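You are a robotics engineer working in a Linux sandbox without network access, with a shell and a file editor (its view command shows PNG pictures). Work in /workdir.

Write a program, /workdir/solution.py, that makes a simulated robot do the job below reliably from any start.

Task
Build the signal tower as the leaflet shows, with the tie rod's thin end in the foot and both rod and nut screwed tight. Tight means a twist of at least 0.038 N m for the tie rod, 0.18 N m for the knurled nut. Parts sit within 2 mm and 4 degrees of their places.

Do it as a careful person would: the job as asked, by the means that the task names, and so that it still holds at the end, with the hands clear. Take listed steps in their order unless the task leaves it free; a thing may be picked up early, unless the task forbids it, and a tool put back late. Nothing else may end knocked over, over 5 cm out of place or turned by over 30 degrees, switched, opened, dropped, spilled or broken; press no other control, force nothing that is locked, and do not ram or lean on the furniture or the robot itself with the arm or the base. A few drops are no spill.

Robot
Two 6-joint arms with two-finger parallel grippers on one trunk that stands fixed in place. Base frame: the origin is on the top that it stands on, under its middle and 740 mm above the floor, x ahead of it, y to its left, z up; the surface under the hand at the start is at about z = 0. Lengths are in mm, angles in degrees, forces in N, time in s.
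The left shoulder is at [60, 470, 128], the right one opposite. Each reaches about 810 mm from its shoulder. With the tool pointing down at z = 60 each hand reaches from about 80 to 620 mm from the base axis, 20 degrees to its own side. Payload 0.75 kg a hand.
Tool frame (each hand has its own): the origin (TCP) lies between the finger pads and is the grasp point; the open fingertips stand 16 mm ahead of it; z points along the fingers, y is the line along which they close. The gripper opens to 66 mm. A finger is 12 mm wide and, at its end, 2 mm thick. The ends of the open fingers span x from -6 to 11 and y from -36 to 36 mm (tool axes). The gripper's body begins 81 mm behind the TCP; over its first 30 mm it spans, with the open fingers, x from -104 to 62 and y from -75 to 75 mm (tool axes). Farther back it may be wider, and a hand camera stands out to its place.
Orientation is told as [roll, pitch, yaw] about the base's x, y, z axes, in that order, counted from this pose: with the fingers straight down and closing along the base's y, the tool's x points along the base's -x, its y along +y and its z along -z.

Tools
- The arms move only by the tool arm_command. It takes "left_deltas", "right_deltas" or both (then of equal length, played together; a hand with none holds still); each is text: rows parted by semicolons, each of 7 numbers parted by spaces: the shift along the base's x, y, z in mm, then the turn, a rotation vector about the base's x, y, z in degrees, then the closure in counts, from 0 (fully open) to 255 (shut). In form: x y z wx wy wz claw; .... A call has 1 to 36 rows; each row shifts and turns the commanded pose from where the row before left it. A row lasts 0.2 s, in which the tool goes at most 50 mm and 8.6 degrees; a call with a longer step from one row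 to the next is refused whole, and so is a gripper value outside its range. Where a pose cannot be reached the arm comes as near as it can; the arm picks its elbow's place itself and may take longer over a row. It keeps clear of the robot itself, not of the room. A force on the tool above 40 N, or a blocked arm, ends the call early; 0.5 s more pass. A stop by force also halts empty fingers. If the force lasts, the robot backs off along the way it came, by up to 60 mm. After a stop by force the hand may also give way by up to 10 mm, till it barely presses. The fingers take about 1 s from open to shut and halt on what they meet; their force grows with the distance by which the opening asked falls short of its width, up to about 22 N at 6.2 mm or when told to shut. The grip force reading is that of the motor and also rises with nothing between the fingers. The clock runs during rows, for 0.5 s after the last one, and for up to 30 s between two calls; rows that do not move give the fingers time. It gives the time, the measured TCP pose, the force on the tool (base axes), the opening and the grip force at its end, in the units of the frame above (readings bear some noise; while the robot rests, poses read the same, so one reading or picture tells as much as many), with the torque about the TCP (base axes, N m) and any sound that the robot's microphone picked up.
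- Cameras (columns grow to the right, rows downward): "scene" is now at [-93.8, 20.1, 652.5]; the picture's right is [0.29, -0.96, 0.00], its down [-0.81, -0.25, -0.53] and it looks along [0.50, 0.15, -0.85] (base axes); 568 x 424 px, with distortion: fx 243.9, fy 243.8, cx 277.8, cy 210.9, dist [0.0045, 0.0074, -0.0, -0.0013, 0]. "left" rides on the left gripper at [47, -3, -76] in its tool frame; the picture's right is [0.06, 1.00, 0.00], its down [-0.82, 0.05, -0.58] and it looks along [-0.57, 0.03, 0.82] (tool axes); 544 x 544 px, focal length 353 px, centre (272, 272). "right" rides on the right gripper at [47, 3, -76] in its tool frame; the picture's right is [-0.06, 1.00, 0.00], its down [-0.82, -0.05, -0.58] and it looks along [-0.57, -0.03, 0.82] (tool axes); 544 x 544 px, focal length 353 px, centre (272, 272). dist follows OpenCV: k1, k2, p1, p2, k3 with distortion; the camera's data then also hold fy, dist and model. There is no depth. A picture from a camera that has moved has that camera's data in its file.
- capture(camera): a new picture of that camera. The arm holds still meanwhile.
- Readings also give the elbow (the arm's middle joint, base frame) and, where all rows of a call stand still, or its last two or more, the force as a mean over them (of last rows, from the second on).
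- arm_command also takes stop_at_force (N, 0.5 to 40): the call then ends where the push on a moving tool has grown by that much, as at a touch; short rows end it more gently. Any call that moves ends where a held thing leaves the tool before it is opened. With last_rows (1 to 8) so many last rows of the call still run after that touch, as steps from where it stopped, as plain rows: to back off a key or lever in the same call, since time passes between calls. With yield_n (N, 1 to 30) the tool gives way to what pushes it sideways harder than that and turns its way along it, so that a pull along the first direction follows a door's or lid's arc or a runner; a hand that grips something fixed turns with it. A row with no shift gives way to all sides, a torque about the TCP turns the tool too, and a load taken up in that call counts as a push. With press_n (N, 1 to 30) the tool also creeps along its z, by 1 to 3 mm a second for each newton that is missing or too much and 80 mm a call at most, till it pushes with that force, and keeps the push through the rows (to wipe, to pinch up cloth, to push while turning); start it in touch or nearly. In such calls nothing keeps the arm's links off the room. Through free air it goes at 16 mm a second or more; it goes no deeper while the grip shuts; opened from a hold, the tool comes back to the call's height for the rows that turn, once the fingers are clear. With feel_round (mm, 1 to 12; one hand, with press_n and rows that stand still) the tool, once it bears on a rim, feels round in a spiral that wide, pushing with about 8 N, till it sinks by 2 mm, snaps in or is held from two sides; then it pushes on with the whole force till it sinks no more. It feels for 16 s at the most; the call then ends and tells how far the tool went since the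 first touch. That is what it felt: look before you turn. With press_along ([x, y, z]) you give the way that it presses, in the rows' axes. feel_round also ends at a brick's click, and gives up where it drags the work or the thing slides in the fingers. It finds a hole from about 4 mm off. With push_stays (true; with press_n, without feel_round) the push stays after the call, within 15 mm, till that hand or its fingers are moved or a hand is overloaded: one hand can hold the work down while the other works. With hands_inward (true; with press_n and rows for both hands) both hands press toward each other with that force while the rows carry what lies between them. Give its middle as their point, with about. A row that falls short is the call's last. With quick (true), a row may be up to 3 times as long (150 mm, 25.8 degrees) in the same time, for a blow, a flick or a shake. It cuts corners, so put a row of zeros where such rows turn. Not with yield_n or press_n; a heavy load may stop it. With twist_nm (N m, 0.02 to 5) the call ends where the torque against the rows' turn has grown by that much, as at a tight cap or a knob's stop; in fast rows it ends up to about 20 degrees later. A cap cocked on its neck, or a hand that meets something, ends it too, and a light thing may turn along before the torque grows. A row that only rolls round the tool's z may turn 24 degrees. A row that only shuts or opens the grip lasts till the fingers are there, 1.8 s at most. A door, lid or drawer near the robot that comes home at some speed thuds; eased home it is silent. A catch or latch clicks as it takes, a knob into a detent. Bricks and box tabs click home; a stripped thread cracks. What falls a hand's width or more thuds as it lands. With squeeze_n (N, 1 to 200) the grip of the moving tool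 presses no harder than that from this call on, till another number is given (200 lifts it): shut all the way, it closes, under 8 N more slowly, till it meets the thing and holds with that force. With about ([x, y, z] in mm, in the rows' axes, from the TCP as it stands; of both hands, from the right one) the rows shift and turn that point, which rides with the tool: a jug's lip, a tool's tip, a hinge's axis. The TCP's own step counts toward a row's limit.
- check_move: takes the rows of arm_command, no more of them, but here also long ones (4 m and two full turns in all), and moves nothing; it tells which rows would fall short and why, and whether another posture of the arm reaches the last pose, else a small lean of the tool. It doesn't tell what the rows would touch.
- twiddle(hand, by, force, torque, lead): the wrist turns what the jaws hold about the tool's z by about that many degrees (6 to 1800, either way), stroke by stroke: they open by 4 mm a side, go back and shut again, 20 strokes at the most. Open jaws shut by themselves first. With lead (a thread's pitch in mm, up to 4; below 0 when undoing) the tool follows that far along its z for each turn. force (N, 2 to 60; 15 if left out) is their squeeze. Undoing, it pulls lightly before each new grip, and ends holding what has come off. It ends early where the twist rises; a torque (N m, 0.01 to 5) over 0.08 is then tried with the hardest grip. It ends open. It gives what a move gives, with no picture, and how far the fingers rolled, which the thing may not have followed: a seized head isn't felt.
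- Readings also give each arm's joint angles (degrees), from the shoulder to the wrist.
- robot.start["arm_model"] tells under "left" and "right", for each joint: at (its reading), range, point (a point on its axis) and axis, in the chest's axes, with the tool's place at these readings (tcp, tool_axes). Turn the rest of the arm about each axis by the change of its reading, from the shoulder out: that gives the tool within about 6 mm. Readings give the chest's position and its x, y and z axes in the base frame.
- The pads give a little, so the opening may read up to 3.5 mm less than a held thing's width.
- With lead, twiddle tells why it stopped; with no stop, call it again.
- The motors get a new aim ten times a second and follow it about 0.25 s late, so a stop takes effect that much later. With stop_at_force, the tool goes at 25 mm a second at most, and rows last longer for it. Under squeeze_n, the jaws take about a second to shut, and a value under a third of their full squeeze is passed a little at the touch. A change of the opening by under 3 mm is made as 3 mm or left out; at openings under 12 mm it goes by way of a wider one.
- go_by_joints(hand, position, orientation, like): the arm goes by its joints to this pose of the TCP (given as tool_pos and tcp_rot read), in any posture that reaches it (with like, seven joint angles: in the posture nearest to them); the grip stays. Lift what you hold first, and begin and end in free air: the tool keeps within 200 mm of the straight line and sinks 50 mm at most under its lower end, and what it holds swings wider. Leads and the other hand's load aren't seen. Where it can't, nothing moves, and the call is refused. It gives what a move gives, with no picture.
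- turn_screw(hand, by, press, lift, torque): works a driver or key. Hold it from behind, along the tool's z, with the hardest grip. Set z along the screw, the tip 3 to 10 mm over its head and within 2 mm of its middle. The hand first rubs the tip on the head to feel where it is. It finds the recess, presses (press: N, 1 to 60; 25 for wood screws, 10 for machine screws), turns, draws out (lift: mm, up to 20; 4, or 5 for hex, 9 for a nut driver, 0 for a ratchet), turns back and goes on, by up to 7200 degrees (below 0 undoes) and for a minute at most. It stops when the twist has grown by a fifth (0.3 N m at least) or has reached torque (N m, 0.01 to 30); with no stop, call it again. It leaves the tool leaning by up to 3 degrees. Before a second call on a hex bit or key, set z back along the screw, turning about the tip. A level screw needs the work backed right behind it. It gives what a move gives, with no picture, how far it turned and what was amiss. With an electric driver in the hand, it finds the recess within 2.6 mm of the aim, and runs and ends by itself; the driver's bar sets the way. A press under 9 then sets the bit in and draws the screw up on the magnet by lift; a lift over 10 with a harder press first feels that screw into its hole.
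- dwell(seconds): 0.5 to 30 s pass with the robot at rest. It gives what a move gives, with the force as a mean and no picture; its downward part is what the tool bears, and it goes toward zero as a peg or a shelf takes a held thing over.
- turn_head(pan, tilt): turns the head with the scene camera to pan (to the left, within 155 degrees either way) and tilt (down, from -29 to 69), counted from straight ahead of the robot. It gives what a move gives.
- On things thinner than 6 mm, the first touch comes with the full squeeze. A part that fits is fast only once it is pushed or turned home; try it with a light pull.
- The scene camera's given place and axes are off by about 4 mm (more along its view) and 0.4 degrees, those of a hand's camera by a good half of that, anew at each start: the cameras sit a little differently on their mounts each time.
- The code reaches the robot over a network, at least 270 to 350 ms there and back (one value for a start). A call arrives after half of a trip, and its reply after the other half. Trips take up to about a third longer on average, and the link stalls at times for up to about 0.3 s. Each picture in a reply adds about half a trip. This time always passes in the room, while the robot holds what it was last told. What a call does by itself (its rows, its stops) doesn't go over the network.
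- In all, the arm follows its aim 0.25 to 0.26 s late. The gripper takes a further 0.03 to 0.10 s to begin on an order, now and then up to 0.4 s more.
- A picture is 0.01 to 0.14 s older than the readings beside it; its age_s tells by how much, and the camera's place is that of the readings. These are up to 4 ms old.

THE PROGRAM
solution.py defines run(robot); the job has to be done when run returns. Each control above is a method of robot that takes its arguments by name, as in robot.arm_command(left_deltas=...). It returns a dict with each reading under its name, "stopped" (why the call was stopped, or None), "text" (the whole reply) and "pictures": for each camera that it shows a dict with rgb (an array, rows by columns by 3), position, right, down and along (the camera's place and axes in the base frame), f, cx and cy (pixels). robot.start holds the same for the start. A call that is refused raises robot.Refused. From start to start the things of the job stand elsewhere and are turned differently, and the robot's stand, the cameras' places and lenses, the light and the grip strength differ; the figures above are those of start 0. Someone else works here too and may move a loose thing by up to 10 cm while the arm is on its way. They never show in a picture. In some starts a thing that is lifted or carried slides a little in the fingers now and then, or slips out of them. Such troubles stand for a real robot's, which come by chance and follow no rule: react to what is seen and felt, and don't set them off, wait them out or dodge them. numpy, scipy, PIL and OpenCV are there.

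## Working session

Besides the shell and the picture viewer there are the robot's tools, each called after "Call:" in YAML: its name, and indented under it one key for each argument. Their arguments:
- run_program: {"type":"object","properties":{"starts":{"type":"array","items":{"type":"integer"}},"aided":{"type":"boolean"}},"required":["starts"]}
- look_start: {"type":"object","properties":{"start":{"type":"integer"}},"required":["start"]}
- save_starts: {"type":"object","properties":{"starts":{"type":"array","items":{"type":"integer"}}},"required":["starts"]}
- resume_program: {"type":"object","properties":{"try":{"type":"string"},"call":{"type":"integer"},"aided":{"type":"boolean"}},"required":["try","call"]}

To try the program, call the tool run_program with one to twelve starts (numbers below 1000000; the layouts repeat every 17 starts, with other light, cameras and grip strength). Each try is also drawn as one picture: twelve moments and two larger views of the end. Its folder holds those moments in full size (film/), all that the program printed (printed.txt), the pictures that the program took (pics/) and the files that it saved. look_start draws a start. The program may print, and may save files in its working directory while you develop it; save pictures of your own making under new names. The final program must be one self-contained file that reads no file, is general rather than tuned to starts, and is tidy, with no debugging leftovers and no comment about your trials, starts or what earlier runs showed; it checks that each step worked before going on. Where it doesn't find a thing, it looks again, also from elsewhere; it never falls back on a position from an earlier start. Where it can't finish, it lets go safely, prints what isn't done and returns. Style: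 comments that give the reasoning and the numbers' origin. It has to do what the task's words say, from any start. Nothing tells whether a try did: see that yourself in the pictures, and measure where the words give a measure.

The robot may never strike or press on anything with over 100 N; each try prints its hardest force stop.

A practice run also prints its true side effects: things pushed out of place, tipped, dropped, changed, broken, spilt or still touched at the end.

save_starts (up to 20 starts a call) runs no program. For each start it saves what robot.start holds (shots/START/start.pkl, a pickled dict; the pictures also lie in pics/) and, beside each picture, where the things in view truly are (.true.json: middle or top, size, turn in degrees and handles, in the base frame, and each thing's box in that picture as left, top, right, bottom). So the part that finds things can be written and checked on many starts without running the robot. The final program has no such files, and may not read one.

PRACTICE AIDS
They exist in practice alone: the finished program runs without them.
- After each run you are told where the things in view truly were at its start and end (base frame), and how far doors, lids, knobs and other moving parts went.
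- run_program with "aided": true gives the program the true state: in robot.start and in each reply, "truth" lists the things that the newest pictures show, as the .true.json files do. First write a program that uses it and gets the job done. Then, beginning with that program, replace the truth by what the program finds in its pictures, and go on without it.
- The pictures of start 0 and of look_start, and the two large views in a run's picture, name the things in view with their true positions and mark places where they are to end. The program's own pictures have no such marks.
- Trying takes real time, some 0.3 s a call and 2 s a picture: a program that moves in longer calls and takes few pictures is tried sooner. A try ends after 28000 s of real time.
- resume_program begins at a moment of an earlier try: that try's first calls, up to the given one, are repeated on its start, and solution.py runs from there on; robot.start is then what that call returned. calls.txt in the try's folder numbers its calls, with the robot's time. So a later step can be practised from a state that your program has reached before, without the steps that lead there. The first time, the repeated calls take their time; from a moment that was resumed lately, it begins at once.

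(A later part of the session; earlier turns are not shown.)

View /workdir/pics/m1.png

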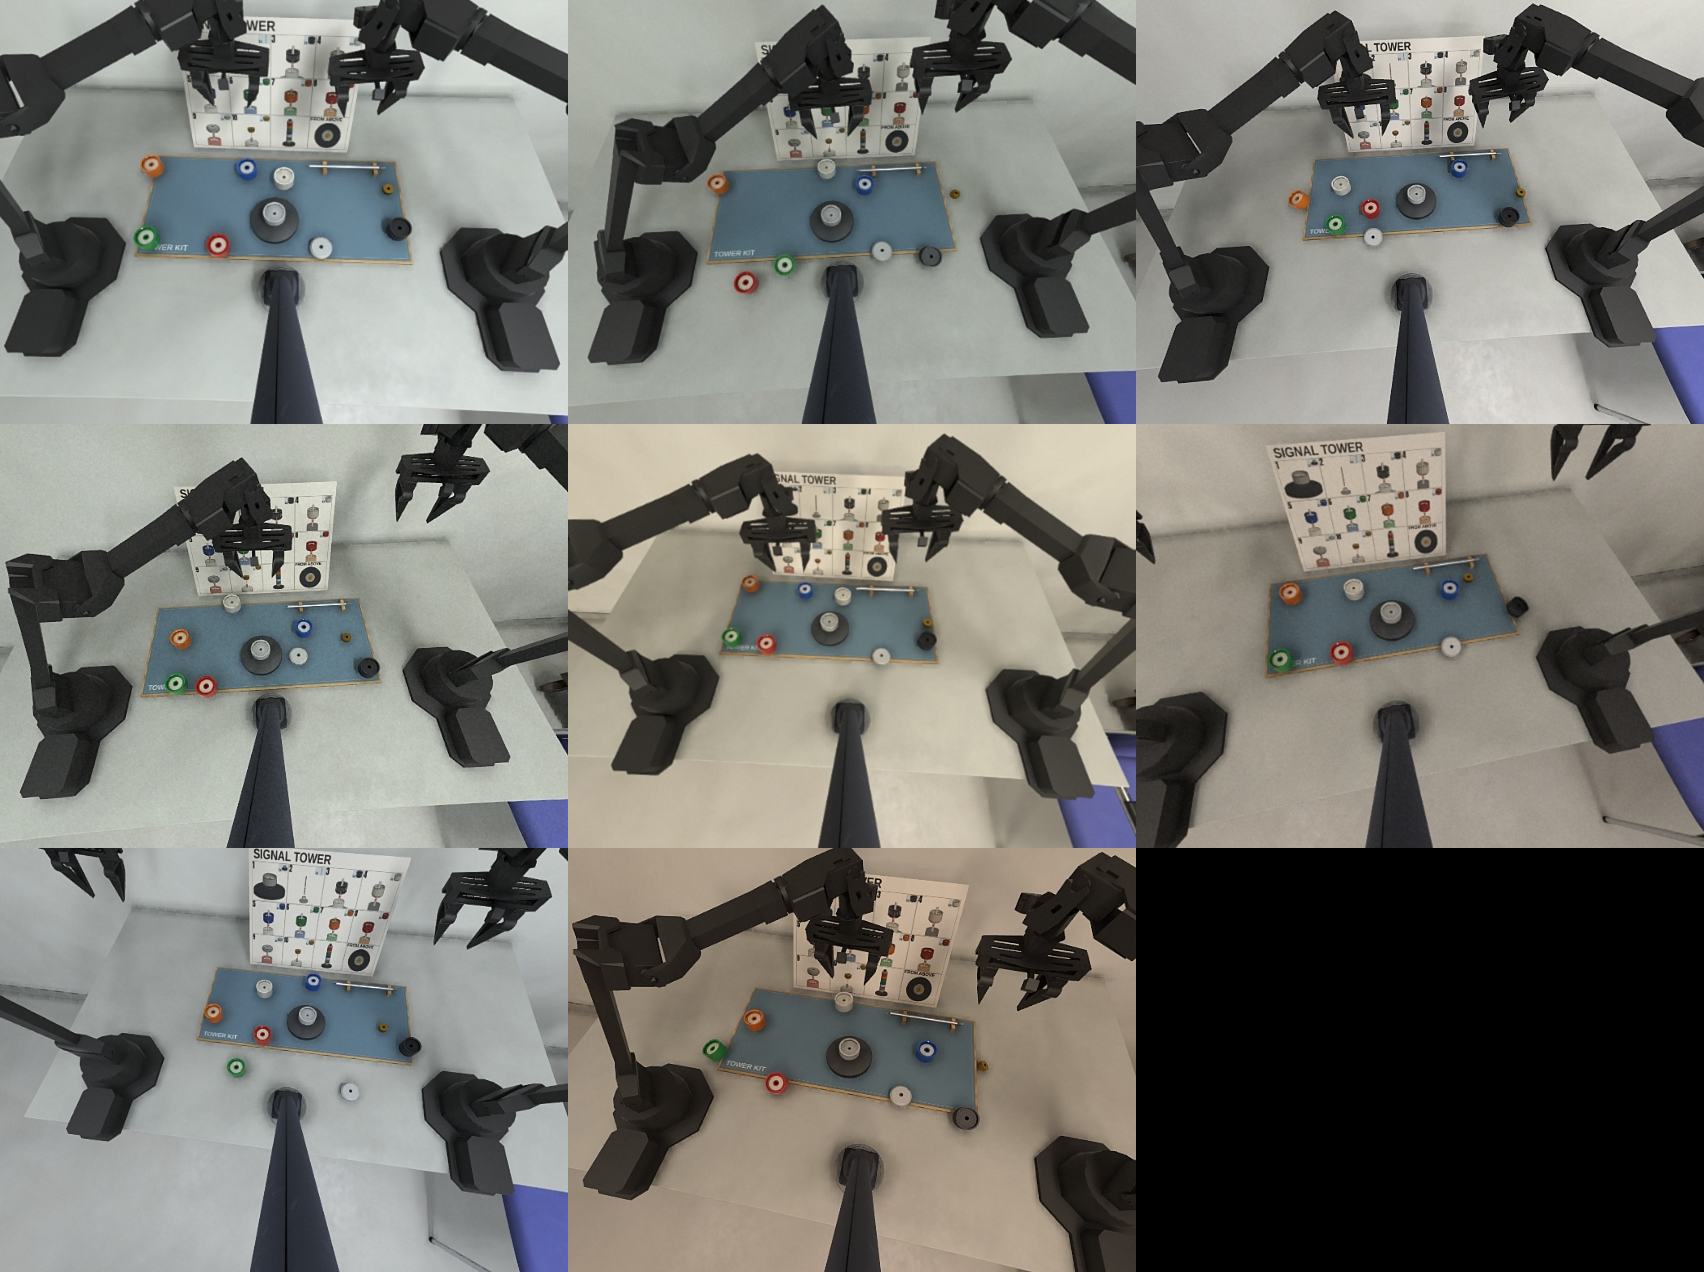

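```bash
mkdir -p /workdir/dev; cd /workdir; cat > solution.py <<'EOF'
import numpy as np, pickle, time, os
from scipy.spatial.transform import Rotation as Rot
R0=np.diag([-1.,1,-1])
def rpy(r): return Rot.from_euler('xyz',r,degrees=True).as_matrix()@R0
def run(robot):
    print(os.getcwd(), [a for a in dir(robot) if not a.startswith('_')])
    st={'r':robot.start}
    def pose(h): return np.array(st['r'][h+'_tool_pos']), rpy(st['r'][h+'_tcp_rot'])
    def go(h,p,r,claw=0):
        p0,Ra=pose(h); d=np.array(p)-p0; w=Rot.from_matrix(rpy(r)@Ra.T).as_rotvec(degrees=True)
        n=int(max(np.linalg.norm(d)/30,np.linalg.norm(w)/7,1))+1
        row=' '.join('%.3f'%v for v in [*(d/n),*(w/n)])+' %d'%claw
        t=time.time()
        r=robot.arm_command(**{h+'_deltas':';'.join([row]*n)})
        st['r']=r
        print('go',h,p,time.time()-t,list(r['pictures']), list(r)); print(r['text'])
    def cap(c):
        t=time.time(); r=robot.capture(camera=c); print('cap',time.time()-t,list(r), r['text'])
    go('left',[300,150,260],[0,-15,0]); cap('left')
    go('left',[430,130,240],[0,-15,0]); cap('left')
    go('left',[380,130,150],[0,-15,0]); cap('left')
    go('left',[350,130,110],[0,-15,0]); cap('left')
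    go('left',[350,0,110],[0,-15,0]); cap('left')
    go('left',[400,0,200],[0,-15,0]); cap('left')
    go('left',[300,150,200],[0,0,0])
    go('left',[207,284,75],[0,0,0]); cap('left')
    go('left',[225,284,90],[0,30,0]); cap('left')
    go('left',[165,20,100],[0,0,0]); cap('left')
    go('left',[185,20,100],[0,30,0]); cap('left')
    go('left',[200,200,200],[0,0,0])
    go('right',[188,-252,50],[0,0,0]); cap('right')
    go('right',[316,-250,60],[0,0,0]); cap('right')
    go('right',[316,-70,60],[0,0,0]); cap('right')
    cap('scene')
EOF
```

```text
(no output)
```

Call:
run_program:
  starts: [1]
  aided: true

```text
start 1: the program ran to its end; ended at 41 s after 29 calls; force stops 0; side effects: none; picture: runs/002_start1/film.png
truly, at the start (base frame, mm): buzzer middle [105.0, -297.0, 26.0], turned 37.0 degrees; white lamp tier middle [338.0, 148.0, 26.0], turned 173.0 degrees; blue lamp tier middle [194.0, -135.0, 26.0], turned -170.0 degrees; green lamp tier middle [99.0, 318.0, 26.0], turned 65.0 degrees; orange lamp tier middle [207.0, 284.0, 26.0], turned 143.0 degrees; red lamp tier middle [72.0, 212.0, 26.0], turned 149.0 degrees; tower cover middle [53.0, -123.0, 14.0], turned -169.0 degrees; tie rod middle [316.0, -158.0, 25.0], turned 0.0 degrees; knurled nut middle [188.0, -252.0, 17.0], turned 0.0 degrees; signal tower leaflet middle [481.0, 26.0, 133.0], turned -90.0 degrees; tower kit board middle [210.0, 20.0, 13.0], turned -90.0 degrees; tower foot middle [165.0, 20.0, 36.0], turned -90.0 degrees
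truly, at the end (base frame, mm): buzzer middle [105.0, -297.0, 26.0], turned 37.0 degrees; white lamp tier middle [338.0, 148.0, 26.0], turned 173.0 degrees; blue lamp tier middle [194.0, -135.0, 26.0], turned -170.0 degrees; green lamp tier middle [99.0, 318.0, 26.0], turned 65.0 degrees; orange lamp tier middle [207.0, 284.0, 26.0], turned 143.0 degrees; red lamp tier middle [72.0, 212.0, 26.0], turned 149.0 degrees; tower cover middle [53.0, -123.0, 14.0], turned -169.0 degrees; tie rod middle [316.0, -158.0, 25.0], turned 0.0 degrees; knurled nut middle [188.0, -252.0, 17.0], turned 0.0 degrees; tower kit board middle [210.0, 20.0, 13.0], turned -90.0 degrees; tower foot middle [165.0, 20.0, 36.0], turned -90.0 degrees; signal tower leaflet middle [481.0, 26.0, 133.0], turned -90.0 degrees
t_force', 'right_moment', 'right_finger_gap', 'right_gripper_force', 'right_joint angles', 'right_elbow', "right joints allow a turn about the tool's z of", 'chest position', 'chest axes', 'head pan, tilt', 'truth', 'pictures']
time_s: 36.4
left_tool_pos: [200.4, 193.4, 203.6]
left_tcp_rot: [-0.2, 0.6, -1.2]
left_wrist_force: [1.5, -2.4, -0.7]
left_moment: [-0.05, 0.01, -0.06]
left_finger_gap: 66.0
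left_gripper_force: 0.0
left_joint angles: [62.7, -8.9, 0.0, 104.7, 0.7, 84.3, 61.4]
left_elbow: [65.9, 458.9, 434.0]
right_tool_pos: [308.1, -254.8, 54.1]
right_tcp_rot: [-0.2, 0.0, 0.4]
right_wrist_force: [-2.7, -1.0, 0.7]
right_moment: [0.01, -0.04, -0.04]
right_finger_gap: 66.0
right_gripper_force: 0.0
right_joint angles: [41.1, 4.2, 0.0, 120.1, -0.2, 55.9, 40.7]
right_elbow: [120.8, -417.0, 422.9]
right joints allow a turn about the tool's z of: [130.0, -210.0]
chest position: [-0.2, 0.2, 128.0]
chest axes: [[1.0, 0.0, 0.0], [0.0, 1.0, 0.0], [0.0, 0.0, 1.0]]
head pan, tilt: [-3.6, 68.6]
cap 1.2349066734313965 ['stopped', 'text', 'taken', 'truth', 'pictures'] taken
go right [316, -70, 60] 2.817789316177368 [] ['stopped', 'text', 'time_s', 'left_tool_pos', 'left_tcp_rot', 'left_wrist_force', 'left_moment', 'left_finger_gap', 'left_gripper_force', 'left_joint angles', 'left_elbow', 'right_tool_pos', 'right_tcp_rot', 'right_wrist_force', 'right_moment', 'right_finger_gap', 'right_gripper_force', 'right_joint angles', 'right_elbow', "right joints allow a turn about the tool's z of", 'chest position', 'chest axes', 'head pan, tilt', 'truth', 'pictures']
time_s: 39.2
left_tool_pos: [200.4, 193.6, 203.6]
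left_tcp_rot: [-0.2, 0.6, -1.1]
left_wrist_force: [1.6, -2.7, 0.1]
left_moment: [-0.02, 0.01, -0.03]
left_finger_gap: 66.0
left_gripper_force: 0.0
left_joint angles: [62.6, -9.0, 0.0, 104.8, 0.7, 84.4, 61.4]
left_elbow: [65.9, 458.9, 434.0]
right_tool_pos: [317.8, -73.6, 58.4]
right_tcp_rot: [-0.5, 0.3, 0.2]
right_wrist_force: [-2.5, -4.6, 0.8]
right_moment: [0.02, -0.01, 0.02]
right_finger_gap: 66.0
right_gripper_force: 0.0
right_joint angles: [57.0, 28.3, 0.0, 82.4, 0.0, 70.0, 56.7]
right_elbow: [166.0, -307.1, 363.9]
right joints allow a turn about the tool's z of: [110.0, -230.0]
chest position: [-0.2, 0.2, 128.0]
chest axes: [[1.0, 0.0, 0.0], [0.0, 1.0, 0.0], [0.0, 0.0, 1.0]]
head pan, tilt: [-3.6, 68.6]
cap 1.6017646789550781 ['stopped', 'text', 'taken', 'truth', 'pictures'] taken
cap 1.4316325187683105 ['stopped', 'text', 'taken', 'truth', 'pictures'] taken
```

```bash
cd /workdir; ls runs runs/002_start1 runs/002_start1/*/; head -c 3500 runs/002_start1/printed.txt; cat runs/002_start1/calls.txt | cut -c1-200; grep -E "^go|^cap|_tool_pos|tcp_rot" runs/002_start1/printed.txt | cut -c1-60
```

```text
runs:
002_start1

runs/002_start1:
calls.txt
film
film.png
pics
printed.txt
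solution.py

runs/002_start1/film/:
00_0s.png
01_6s.png
02_12s.png
03_12s.png
04_18s.png
05_23s.png
06_28s.png
07_34s.png
08_39s.png
09_39s.png
10_40s.png
11_41s.png

runs/002_start1/pics/:
000_left.json
000_left.png
000_right.json
000_right.png
000_scene.json
000_scene.png
002_left.json
002_left.png
005_left.json
005_left.png
007_left.json
007_left.png
009_left.json
009_left.png
012_left.json
012_left.png
014_left.json
014_left.png
018_left.json
018_left.png
020_left.json
020_left.png
023_left.json
023_left.png
026_left.json
026_left.png
030_right.json
030_right.png
032_right.json
032_right.png
035_right.json
035_right.png
036_scene.json
036_scene.png
/workdir/runs/002_start1 ['Refused', 'start']
go left [300, 150, 260] 3.3870389461517334 [] ['stopped', 'text', 'time_s', 'left_tool_pos', 'left_tcp_rot', 'left_wrist_force', 'left_moment', 'left_finger_gap', 'left_gripper_force', 'left_joint angles', 'left_elbow', 'right_tool_pos', 'right_tcp_rot', 'right_wrist_force', 'right_moment', 'right_finger_gap', 'right_gripper_force', 'right_joint angles', 'right_elbow', "left joints allow a turn about the tool's z of", 'chest position', 'chest axes', 'head pan, tilt', 'truth', 'pictures']
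time_s: 3.2
left_tool_pos: [298.4, 152.5, 257.9]
left_tcp_rot: [1.0, -14.8, -0.3]
left_wrist_force: [-3.0, 4.8, -3.0]
left_moment: [0.0, 0.06, -0.07]
left_finger_gap: 66.0
left_gripper_force: 0.1
left_joint angles: [59.7, 2.5, 0.0, 82.6, -13.2, 88.2, 59.1]
left_elbow: [96.8, 407.0, 425.0]
right_tool_pos: [319.4, -335.2, 230.0]
right_tcp_rot: [-0.6, 0.8, 0.2]
right_wrist_force: [-0.1, -0.5, 1.0]
right_moment: [0.01, 0.0, 0.03]
right_finger_gap: 66.0
right_gripper_force: 0.1
right_joint angles: [27.5, -12.0, 0.0, 102.8, -0.2, 90.2, 27.3]
right_elbow: [55.9, -471.9, 434.1]
left joints allow a turn about the tool's z of: [230.0, -110.0]
chest position: [-0.2, 0.2, 128.0]
chest axes: [[1.0, 0.0, 0.0], [0.0, 1.0, 0.0], [0.0, 0.0, 1.0]]
head pan, tilt: [-3.6, 68.6]
cap 1.3121585845947266 ['stopped', 'text', 'taken', 'truth', 'pictures'] taken
go left [430, 130, 240] 2.6022956371307373 [] ['stopped', 'text', 'time_s', 'left_tool_pos', 'left_tcp_rot', 'left_wrist_force', 'left_moment', 'left_finger_gap', 'left_gripper_force', 'left_joint angles', 'left_elbow', 'right_tool_pos', 'right_tcp_rot', 'right_wrist_force', 'right_moment', 'right_finger_gap', 'right_gripper_force', 'right_joint angles', 'right_elbow', "left joints allow a turn about the tool's z of", 'chest position', 'chest axes', 'head pan, tilt', 'truth', 'pictures']
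time_s: 5.7
left_tool_pos: [431.5, 125.9, 238.3]
left_tcp_rot: [0.2, -15.1, 0.3]
left_wrist_force: [-5.0, 5.3, -4.1]
left_moment: [-0.04, -0.03, 0.1]
left_finger_gap: 66.0
left_gripper_force: 0.1
left_joint angles: [47.2, 23.6, 0.0, 56.4, -11.1, 89.8, 46.5]
left_elbow: [179.0, 342.1, 378.9]
right_tool_pos: [319.4, -335.2, 230.0]
right_tcp_rot: [-0.6, 0.8, 0.2]
right_wrist_force: [0.1, -0.1, -0.3]
right_moment: [0.0, 0.06, -0.01]
right_finger_gap: 66.0
right_gripper_force: 0.1
right_joint angles: [27.5, -12.0, 0.0, 102.8, -0.2, 90.2, 27.3]
right_elbow: [55.9, -471.9, 434.1]
left joints allow a turn about the tool's z of: [220.0, -120.0]
chest position: [-0.2, 0.2, 128.0]
chest axes: [[1.0, 0.0, 0.0], [0.0, 1.0, 0.0], [0.0, 0.0, 1.0]]
head pan, tilt: [-3.6, 68.6]
cap 1.7142674922943115 ['stopped', 'text', 'taken', 'truth', 'pictures'] taken
go left [380, 130, 150] 2.107422351837158 [] ['stopped', 'text', 'time_s', 'left_tool_pos', 'left_tcp_rot', 'left_wrist_force', 'left_moment', 'left_finger_gap', 'left_gripper_force', 'left_joint angles', 'left_elbow', 'right_tool_pos', 'right_tcp_rot', 'right_wrist_force', 'right_moment', 'right_finger_gap', 'right_gripper_force', 'right_joint angles', 'right_elbow', "left joints allow a turn about the tool's z of", 'chest position', 'chest axes', 'head pan, tilt', 'truth', 'pictures']
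time_s: 7.9
left_tool_pos: [381.3, 132.5, 145.3]
left_tcp_rot: [0.3, -14.6, -0.5]
left_wrist_force: [4.5, -3.8, 0.6]
left_moment: [0.02, 0.01, -0.02]
left_finger_gap: 66.0
left_gripper_force: 0.0
left_joint angles: [51.3, 15.9, 0.0, 86.0, -12.2, 69.4, 54.3]
left_elbow: [147.1,1 3.2 s arm_command
2 3.6 s capture
3 5.7 s arm_command
4 6.0 s capture
5 7.9 s arm_command
6 8.3 s capture
7 9.8 s arm_command
8 10.2 s capture
9 12.4 s arm_command
10 12.8 s capture
11 14.7 s arm_command
12 15.2 s capture
13 17.6 s arm_command
14 19.9 s arm_command
15 20.3 s capture
16 22.4 s arm_command
17 22.7 s capture
18 25.8 s arm_command
19 26.2 s capture
20 28.4 s arm_command
21 28.8 s capture
22 31.3 s arm_command
23 33.8 s arm_command
24 34.2 s capture
25 36.4 s arm_command
26 36.7 s capture
27 39.2 s arm_command
28 39.7 s capture
29 40.3 s capture
go left [300, 150, 260] 3.3870389461517334 [] ['stopped', 't
left_tool_pos: [298.4, 152.5, 257.9]
left_tcp_rot: [1.0, -14.8, -0.3]
right_tool_pos: [319.4, -335.2, 230.0]
right_tcp_rot: [-0.6, 0.8, 0.2]
cap 1.3121585845947266 ['stopped', 'text', 'taken', 'truth',
go left [430, 130, 240] 2.6022956371307373 [] ['stopped', 't
left_tool_pos: [431.5, 125.9, 238.3]
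left_tcp_rot: [0.2, -15.1, 0.3]
right_tool_pos: [319.4, -335.2, 230.0]
right_tcp_rot: [-0.6, 0.8, 0.2]
cap 1.7142674922943115 ['stopped', 'text', 'taken', 'truth',
go left [380, 130, 150] 2.107422351837158 [] ['stopped', 'te
left_tool_pos: [381.3, 132.5, 145.3]
left_tcp_rot: [0.3, -14.6, -0.5]
right_tool_pos: [319.4, -335.2, 230.0]
right_tcp_rot: [-0.6, 0.8, 0.2]
cap 1.2481346130371094 ['stopped', 'text', 'taken', 'truth',
go left [350, 130, 110] 1.675245761871338 [] ['stopped', 'te
left_tool_pos: [348.0, 132.2, 109.8]
left_tcp_rot: [0.1, -15.4, 0.2]
right_tool_pos: [319.4, -335.2, 230.0]
right_tcp_rot: [-0.6, 0.8, 0.2]
cap 1.2900373935699463 ['stopped', 'text', 'taken', 'truth',
go left [350, 0, 110] 2.3847994804382324 [] ['stopped', 'tex
left_tool_pos: [349.9, 2.7, 111.3]
left_tcp_rot: [-0.2, -15.4, -0.1]
right_tool_pos: [319.3, -335.2, 230.0]
right_tcp_rot: [-0.6, 0.8, 0.2]
cap 1.5750212669372559 ['stopped', 'text', 'taken', 'truth',
go left [400, 0, 200] 2.1215057373046875 [] ['stopped', 'tex
left_tool_pos: [387.6, -5.8, 188.2]
left_tcp_rot: [-0.2, -14.9, 0.1]
right_tool_pos: [319.3, -335.2, 230.0]
right_tcp_rot: [-0.6, 0.8, 0.2]
cap 1.3312323093414307 ['stopped', 'text', 'taken', 'truth',
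go left [300, 150, 200] 2.6347169876098633 [] ['stopped', 't
left_tool_pos: [303.1, 151.1, 201.7]
left_tcp_rot: [0.2, -0.4, 0.3]
right_tool_pos: [319.3, -335.1, 230.0]
right_tcp_rot: [-0.6, 0.8, 0.2]
go left [207, 284, 75] 2.9314730167388916 [] ['stopped', 'te
left_tool_pos: [207.9, 286.7, 83.4]
left_tcp_rot: [-0.6, -0.2, 0.0]
right_tool_pos: [319.3, -335.1, 230.0]
right_tcp_rot: [-0.7, 0.8, 0.2]
cap 1.1993534564971924 ['stopped', 'text', 'taken', 'truth',
go left [225, 284, 90] 2.06809401512146 [] ['stopped', 'text
left_tool_pos: [220.2, 285.7, 87.0]
left_tcp_rot: [0.3, 29.9, 0.4]
right_tool_pos: [319.3, -335.1, 230.0]
right_tcp_rot: [-0.7, 0.7, 0.2]
cap 1.2001736164093018 ['stopped', 'text', 'taken', 'truth',
go left [165, 20, 100] 2.806481122970581 [] ['stopped', 'tex
left_tool_pos: [171.8, 25.2, 94.6]
left_tcp_rot: [0.3, 0.3, -0.4]
right_tool_pos: [319.3, -335.1, 230.0]
right_tcp_rot: [-0.7, 0.7, 0.2]
cap 1.2311749458312988 ['stopped', 'text', 'taken', 'truth',
go left [185, 20, 100] 1.5888383388519287 [] ['stopped', 'te
left_tool_pos: [180.6, 16.6, 100.1]
left_tcp_rot: [0.5, 29.3, 1.0]
right_tool_pos: [319.3, -335.1, 230.0]
right_tcp_rot: [-0.7, 0.7, 0.2]
cap 1.6302566528320312 ['stopped', 'text', 'taken', 'truth',
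go left [200, 200, 200] 1.8632895946502686 [] ['stopped', 't
left_tool_pos: [200.2, 190.8, 204.0]
left_tcp_rot: [-0.2, 0.9, -1.2]
right_tool_pos: [319.3, -335.1, 230.0]
right_tcp_rot: [-0.7, 0.7, 0.2]
go right [188, -252, 50] 2.45660400390625 [] ['stopped', 'te
left_tool_pos: [200.5, 193.1, 203.7]
left_tcp_rot: [-0.2, 0.6, -1.2]
right_tool_pos: [191.5, -249.9, 55.7]
right_tcp_rot: [0.2, -0.4, -0.4]
cap 1.5837862491607666 ['stopped', 'text', 'taken', 'truth',
go right [316, -250, 60] 2.0600430965423584 [] ['stopped', '
left_tool_pos: [200.4, 193.4, 203.6]
left_tcp_rot: [-0.2, 0.6, -1.2]
right_tool_pos: [308.1, -254.8, 54.1]
right_tcp_rot: [-0.2, 0.0, 0.4]
cap 1.2349066734313965 ['stopped', 'text', 'taken', 'truth',
go right [316, -70, 60] 2.817789316177368 [] ['stopped', 'te
left_tool_pos: [200.4, 193.6, 203.6]
left_tcp_rot: [-0.2, 0.6, -1.1]
right_tool_pos: [317.8, -73.6, 58.4]
right_tcp_rot: [-0.5, 0.3, 0.2]
cap 1.6017646789550781 ['stopped', 'text', 'taken', 'truth',
cap 1.4316325187683105 ['stopped', 'text', 'taken', 'truth',
```

View /workdir/runs/002_start1/film.png

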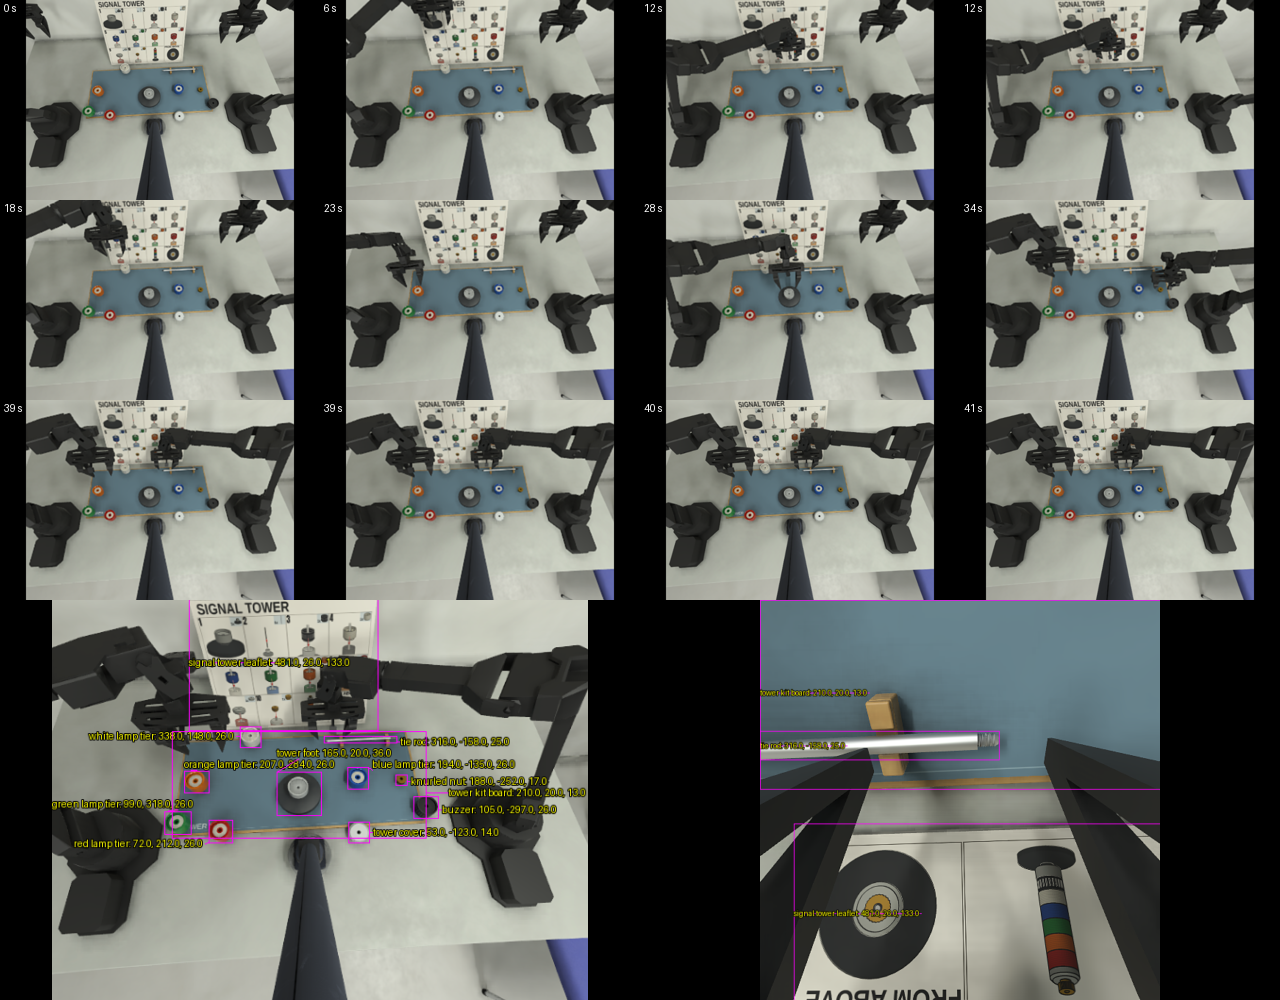

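```bash
cd /workdir; cat > dev/mont.py <<'EOF'
import sys, cv2, numpy as np, glob, os
def mont(files,out,cols=3,rot=False,scale=1.0,label=True):
    ims=[]
    for f in files:
        im=cv2.imread(f) if isinstance(f,str) else f
        if rot and im.shape[0]==544: im=im[::-1,::-1].copy()
        if scale!=1: im=cv2.resize(im,None,fx=scale,fy=scale,interpolation=cv2.INTER_AREA if scale<1 else cv2.INTER_CUBIC)
        if label and isinstance(f,str): cv2.putText(im,os.path.basename(f),(4,14),0,0.5,(0,255,255),1)
        ims.append(im)
    h=max(i.shape[0] for i in ims); w=max(i.shape[1] for i in ims)
    rows=(len(ims)+cols-1)//cols
    M=np.zeros((rows*h,cols*w,3),np.uint8)
    for k,i in enumerate(ims): M[k//cols*h:k//cols*h+i.shape[0],k%cols*w:k%cols*w+i.shape[1]]=i
    cv2.imwrite(out,M)
if __name__=='__main__':
    a=sys.argv[1:]; mont(a[4:],a[0],int(a[1]),a[2]=='r',float(a[3]))
EOF
P=runs/002_start1/pics; python3 dev/mont.py pics/a.png 3 r 1 $P/00{2,5,7,9}_left.png $P/01{2,4}_left.png;  python3 dev/mont.py pics/b.png 4 n 0.9 $P/0{18,20,23,26}_left.png $P/0{30,32,35}_right.png
```

```text
(no output)
```

View /workdir/pics/a.png

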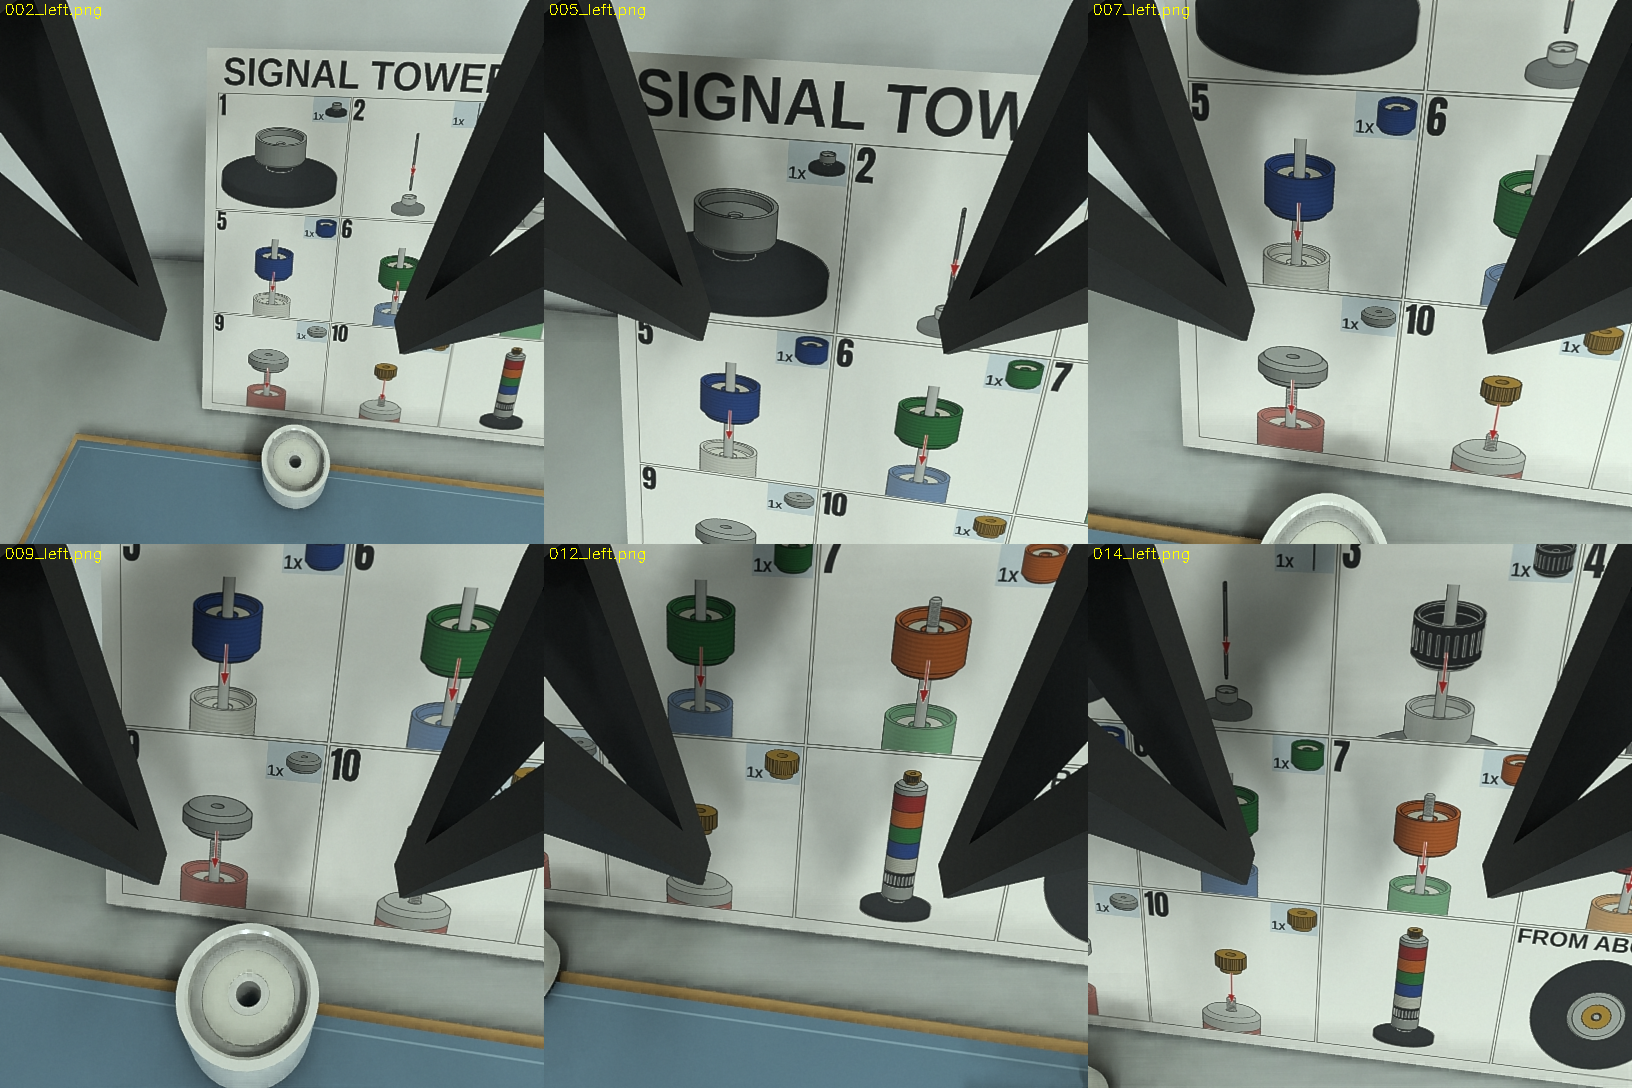

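View /workdir/pics/b.png

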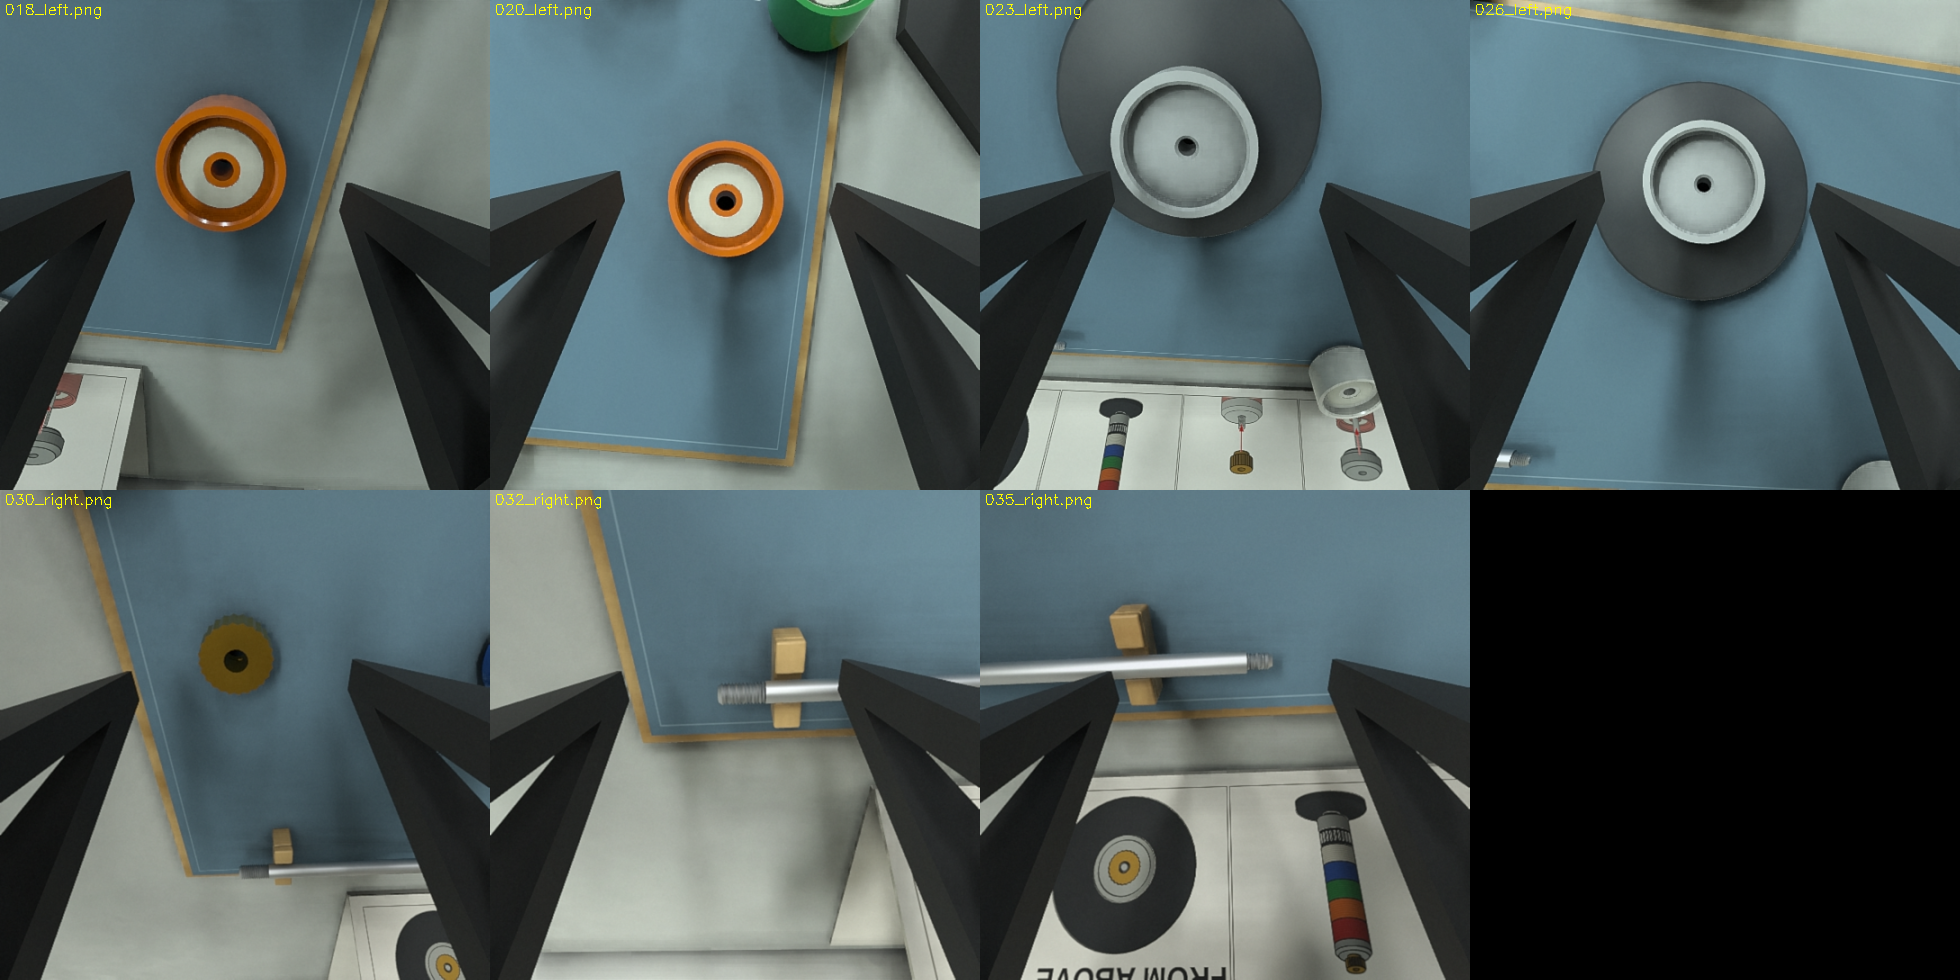

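```bash
cd /workdir; cat > dev/kin.py <<'EOF'
import numpy as np, pickle
from scipy.spatial.transform import Rotation as Rot
R0=np.diag([-1.,1,-1])
def rpy(r): return Rot.from_euler('xyz',r,degrees=True).as_matrix()@R0
def torpy(R): return Rot.from_matrix(R@R0).as_euler('xyz',degrees=True)
def rv(v): return Rot.from_rotvec(v,degrees=True).as_matrix()
def logr(R): return Rot.from_matrix(R).as_rotvec(degrees=True)
J=[0,1,3,4,5,6]
def zero_model(m,chest):
    P=np.array(m['point'])[J]+chest; A=np.array(m['axis'])[J]; q=np.array(m['at'])[J]
    A=A/np.linalg.norm(A,axis=1)[:,None]
    tcp=np.array(m['tcp'])+chest; T=np.array(m['tool_axes']).T
    for i in range(5,-1,-1):
        R=rv(-q[i]*A[i]); p=P[i].copy()
        P[i+1:]=(P[i+1:]-p)@R.T+p; A[i+1:]=A[i+1:]@R.T; tcp=R@(tcp-p)+p; T=R@T
    return P,A,tcp,T
if __name__=='__main__':
    np.set_printoptions(precision=3,suppress=True)
    for s in (0,1,5):
        d=pickle.load(open(f'/workdir/shots/{s}/start.pkl','rb'))
        for h in ('left','right'):
            P,A,t,T=zero_model(d['arm_model'][h],np.array(d['chest position']))
            print(s,h); print(np.hstack([P,A]),t,T.round(3).tolist())
EOF
python3 dev/kin.py
```

```text
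0 left
[[ 60.    470.1    79.9     0.      0.     -1.   ]
 [ 60.    470.1   127.9     0.      1.      0.   ]
 [119.516 470.043 427.968   0.      1.      0.   ]
 [119.495 470.111 627.958   0.     -0.     -1.   ]
 [119.592 470.117 727.959   0.      1.     -0.   ]
 [119.577 470.139 832.691   0.     -0.     -1.   ]] [119.493 470.144 927.619] [[1.0, 0.001, -0.001], [-0.001, 1.0, 0.0], [0.001, -0.0, 1.0]]
0 right
[[  60.    -469.9     79.9      0.       0.       1.   ]
 [  60.    -469.9    127.9      0.       1.       0.   ]
 [ 119.59  -469.921  427.976    0.       1.      -0.   ]
 [ 119.623 -469.913  627.956    0.      -0.       1.   ]
 [ 119.639 -469.871  727.978    0.       1.       0.   ]
 [ 119.706 -469.89   832.7      0.       0.       1.   ]] [ 119.58  -469.879  927.716] [[1.0, -0.001, -0.001], [0.001, 1.0, 0.0], [0.001, 0.0, 1.0]]
1 left
[[ 59.8   470.2    80.      0.      0.     -1.   ]
 [ 59.8   470.2   128.      0.      1.      0.   ]
 [119.346 470.16  428.045   0.      1.     -0.   ]
 [119.369 470.16  628.045  -0.     -0.     -1.   ]
 [119.378 470.26  728.095   0.      1.     -0.   ]
 [119.413 470.237 832.82   -0.     -0.     -1.   ]] [119.357 470.197 927.842] [[1.0, 0.001, -0.001], [-0.001, 1.0, 0.0], [0.001, 0.0, 1.0]]
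1 right
[[  59.8   -469.8     80.       0.       0.       1.   ]
 [  59.8   -469.8    128.      -0.       1.       0.   ]
 [ 119.314 -469.818  428.082   -0.       1.      -0.   ]
 [ 119.321 -469.854  628.123   -0.       0.       1.   ]
 [ 119.325 -469.737  728.101   -0.       1.       0.   ]
 [ 119.306 -469.773  832.82    -0.      -0.       1.   ]] [ 119.224 -469.81   927.837] [[1.0, -0.001, -0.001], [0.001, 1.0, -0.0], [0.001, 0.0, 1.0]]
5 left
[[ 59.9   469.9    79.9     0.      0.     -1.   ]
 [ 59.9   469.9   127.9     0.      1.      0.   ]
 [119.479 469.934 427.983   0.      1.      0.   ]
 [119.547 469.888 628.008  -0.     -0.     -1.   ]
 [119.578 469.904 727.989   0.      1.     -0.   ]
 [119.601 469.939 832.713  -0.     -0.     -1.   ]] [119.567 469.891 927.732] [[1.0, 0.001, -0.001], [-0.001, 1.0, 0.0], [0.001, -0.0, 1.0]]
5 right
[[  59.9   -470.1     79.9      0.       0.       1.   ]
 [  59.9   -470.1    127.9     -0.       1.       0.   ]
 [ 119.39  -470.098  427.9     -0.       1.      -0.   ]
 [ 119.36  -470.14   627.922   -0.      -0.       1.   ]
 [ 119.34  -470.121  727.904   -0.       1.       0.   ]
 [ 119.273 -470.09   832.627   -0.      -0.       1.   ]] [ 119.2   -470.187  927.65 ] [[1.0, -0.001, -0.001], [0.001, 1.0, -0.0], [0.001, 0.0, 1.0]]
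```

```bash
cd /workdir; cat > dev/lib.py <<'EOF'
import numpy as np, pickle, time, os
from scipy.spatial.transform import Rotation as Rot
R0=np.diag([-1.,1,-1])
def rpy(r): return Rot.from_euler('xyz',r,degrees=True).as_matrix()@R0
def torpy(R): return Rot.from_matrix(R@R0).as_euler('xyz',degrees=True)
def rv(v): return Rot.from_rotvec(v,degrees=True).as_matrix()
def logr(R): return Rot.from_matrix(R).as_rotvec(degrees=True)
def Rz(a): c,s=np.cos(np.radians(a)),np.sin(np.radians(a)); return np.array([[c,-s,0],[s,c,0],[0,0,1]])
def Ry(a): c,s=np.cos(np.radians(a)),np.sin(np.radians(a)); return np.array([[c,0,s],[0,1,0],[-s,0,c]])
def Rx(a): c,s=np.cos(np.radians(a)),np.sin(np.radians(a)); return np.array([[1,0,0],[0,c,-s],[0,s,c]])
SH={'left':np.array([60,470,128.]),'right':np.array([60,-470,128.])}
SG={'left':np.array([-1,1,1,-1,1,-1.]),'right':np.ones(6)}
J=[0,1,3,4,5,6]
LO=np.array([-175,-104,2,-175,-105,-175.]); HI=np.array([175,70,178,175,126,175.])
def fk(h,q):
    A=Rz(q[0])@Ry(q[1]); e=SH[h]+A@[59.55,0,300]; B=A@Ry(q[2]); w=e+B@[0,0,300]
    R=B@Rz(q[3])@Ry(q[4])@Rz(q[5]); return w+R@[0,0,199.7],R
def wrap(a): return (np.asarray(a)+180)%360-180
def ik(h,p,R,near=None):
    w=p-R[:,2]*199.7-SH[h]; q1=np.degrees(np.arctan2(w[1],w[0])); r=np.hypot(w[0],w[1]); d=np.hypot(r,w[2])
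    L=np.hypot(59.55,300); off=np.degrees(np.arctan2(59.55,300))
    c=(d*d-L*L-9e4)/(2*L*300)
    if abs(c)>1: return None
    el=np.degrees(np.arccos(c)); a=np.degrees(np.arctan2(r,w[2]))-np.degrees(np.arctan2(300*np.sin(np.radians(el)),L+300*c))
    q2=a-off; q3=el+off
    W=(Rz(q1)@Ry(q2+q3)).T@R
    q5=np.degrees(np.arccos(np.clip(W[2,2],-1,1))); q4=np.degrees(np.arctan2(W[1,2],W[0,2])); q6=np.degrees(np.arctan2(W[2,1],-W[2,0]))
    s=[np.array([q1,q2,q3,q4,q5,q6]),np.array([q1,q2,q3,wrap(q4+180),-q5,wrap(q6+180)])]
    if near is None: return s[0]
    return min(s,key=lambda q:np.abs(wrap(q-near)).sum())
class Bot:
    def __init__(s,robot):
        s.robot=robot; s.log=[]; s.r=robot.start; s.claw={'left':0,'right':0}
        s.cmd={h:s.pose(h) for h in SH}; s.rec('start',{},robot.start)
    def rec(s,name,kw,r):
        s.log.append((name,kw,r,{h:(s.cmd[h][0].copy(),s.cmd[h][1].copy()) for h in SH}))
    def call(s,name,**kw):
        r=getattr(s.robot,name)(**kw)
        if 'left_tool_pos' in r: s.r=r
        s.rec(name,kw,r)
        if r.get('stopped'): print('STOP',name,r['stopped'])
        return r
    def save(s): pickle.dump(s.log,open('log.pkl','wb'))
    def pose(s,h): return np.array(s.r[h+'_tool_pos']),rpy(s.r[h+'_tcp_rot'])
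    def q(s,h): return np.array(s.r[h+'_joint angles'])[J]*SG[h]
    def joints(s,h,p,R,like=None):
        kw={}
        if like is not None:
            l=np.zeros(7); l[J]=like*SG[h]; kw['like']=[float(v) for v in l]
        s.cmd[h]=(np.array(p,float),R)
        return s.call('go_by_joints',hand=h,position=[float(v) for v in p],orientation=[float(v) for v in torpy(R)],**kw)
    def path(s,h,poses,claw=None,**kw):
        if claw is not None: s.claw[h]=claw
        for k in range(0,len(poses),36):
            rows=[]; p0,Ra=s.cmd[h]
            for p,R in poses[k:k+36]:
                d=np.round(p-p0,3); w=np.round(logr(R@Ra.T),3)
                rows.append(' '.join('%.3f'%v for v in [*d,*w])+' %d'%s.claw[h]); p0=p0+d; Ra=rv(w)@Ra
            s.cmd[h]=(p0,Ra)
            r=s.call('arm_command',**{h+'_deltas':';'.join(rows)},**kw)
        return r
    def line(s,h,p,R=None,step=35,hold=0,**kw):
        p0,Ra=s.cmd[h]; p=np.array(p,float); R=Ra if R is None else R
        w=logr(R@Ra.T); n=int(max(np.linalg.norm(p-p0)/step,np.linalg.norm(w)/8))+1
        return s.path(h,[(p0+(p-p0)*t,rv(w*t)@Ra) for t in np.arange(1,n+1)/n]+[(p,R)]*hold,**kw)
    def cap(s,c): return s.call('capture',camera=c)['pictures'][c]
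EOF
cat > solution.py <<'EOF'
import sys; sys.path.insert(0,'/workdir/dev')
from lib import *
np.set_printoptions(precision=2,suppress=True,linewidth=160)
def run(robot):
    b=Bot(robot)
    try: body(b)
    finally: b.save()
def body(b):
    def show(h,t=''):
        qc=ik(h,*b.cmd[h],b.q(h))
        print(t,'t',b.r['time_s'],'q',b.q(h),'q-qc',b.q(h)-qc,'dp',b.pose(h)[0]-b.cmd[h][0],'F',b.r[h+'_wrist_force'],b.r[h+'_moment'])
    print(b.joints('left',[200,60,200],rpy([0,0,90]))['text']); show('left')
    b.joints('right',[200,-200,270],rpy([0,-60,90])); show('right')
    b.cap('right'); b.cap('scene')
    b.line('left',[200,60,200],rpy([0,0,0])); show('left'); b.cap('right'); b.cap('scene')
    b.line('left',[200,60,200],rpy([0,0,-90])); show('left'); b.cap('right'); b.cap('scene')
    b.line('left',[200,60,200],rpy([0,0,0]),claw=255); b.cap('right'); b.cap('left'); print(b.r['text'])
    b.line('left',[200,60,200],rpy([0,0,0]),claw=128); b.cap('left'); print(b.r['text'])
    b.line('left',[200,60,200],rpy([0,0,0]),claw=0);
    b.line('right',[200,-300,270],rpy([0,0,0]))
    h='left'
    b.line(h,[200,20,260],rpy([0,0,0])); show(h)
    b.call('dwell',seconds=3); show(h,'dwell')
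    qc=ik(h,*b.cmd[h],b.q(h))
    for j in range(6):
        for d in (3,0.3,-0.6,-0.6,-0.6,-0.6,-0.6,-0.3):
            qc[j]+=d; b.line(h,*fk(h,qc)); show(h,f'j{j} {d}')
EOF
```

```text
(no output)
```

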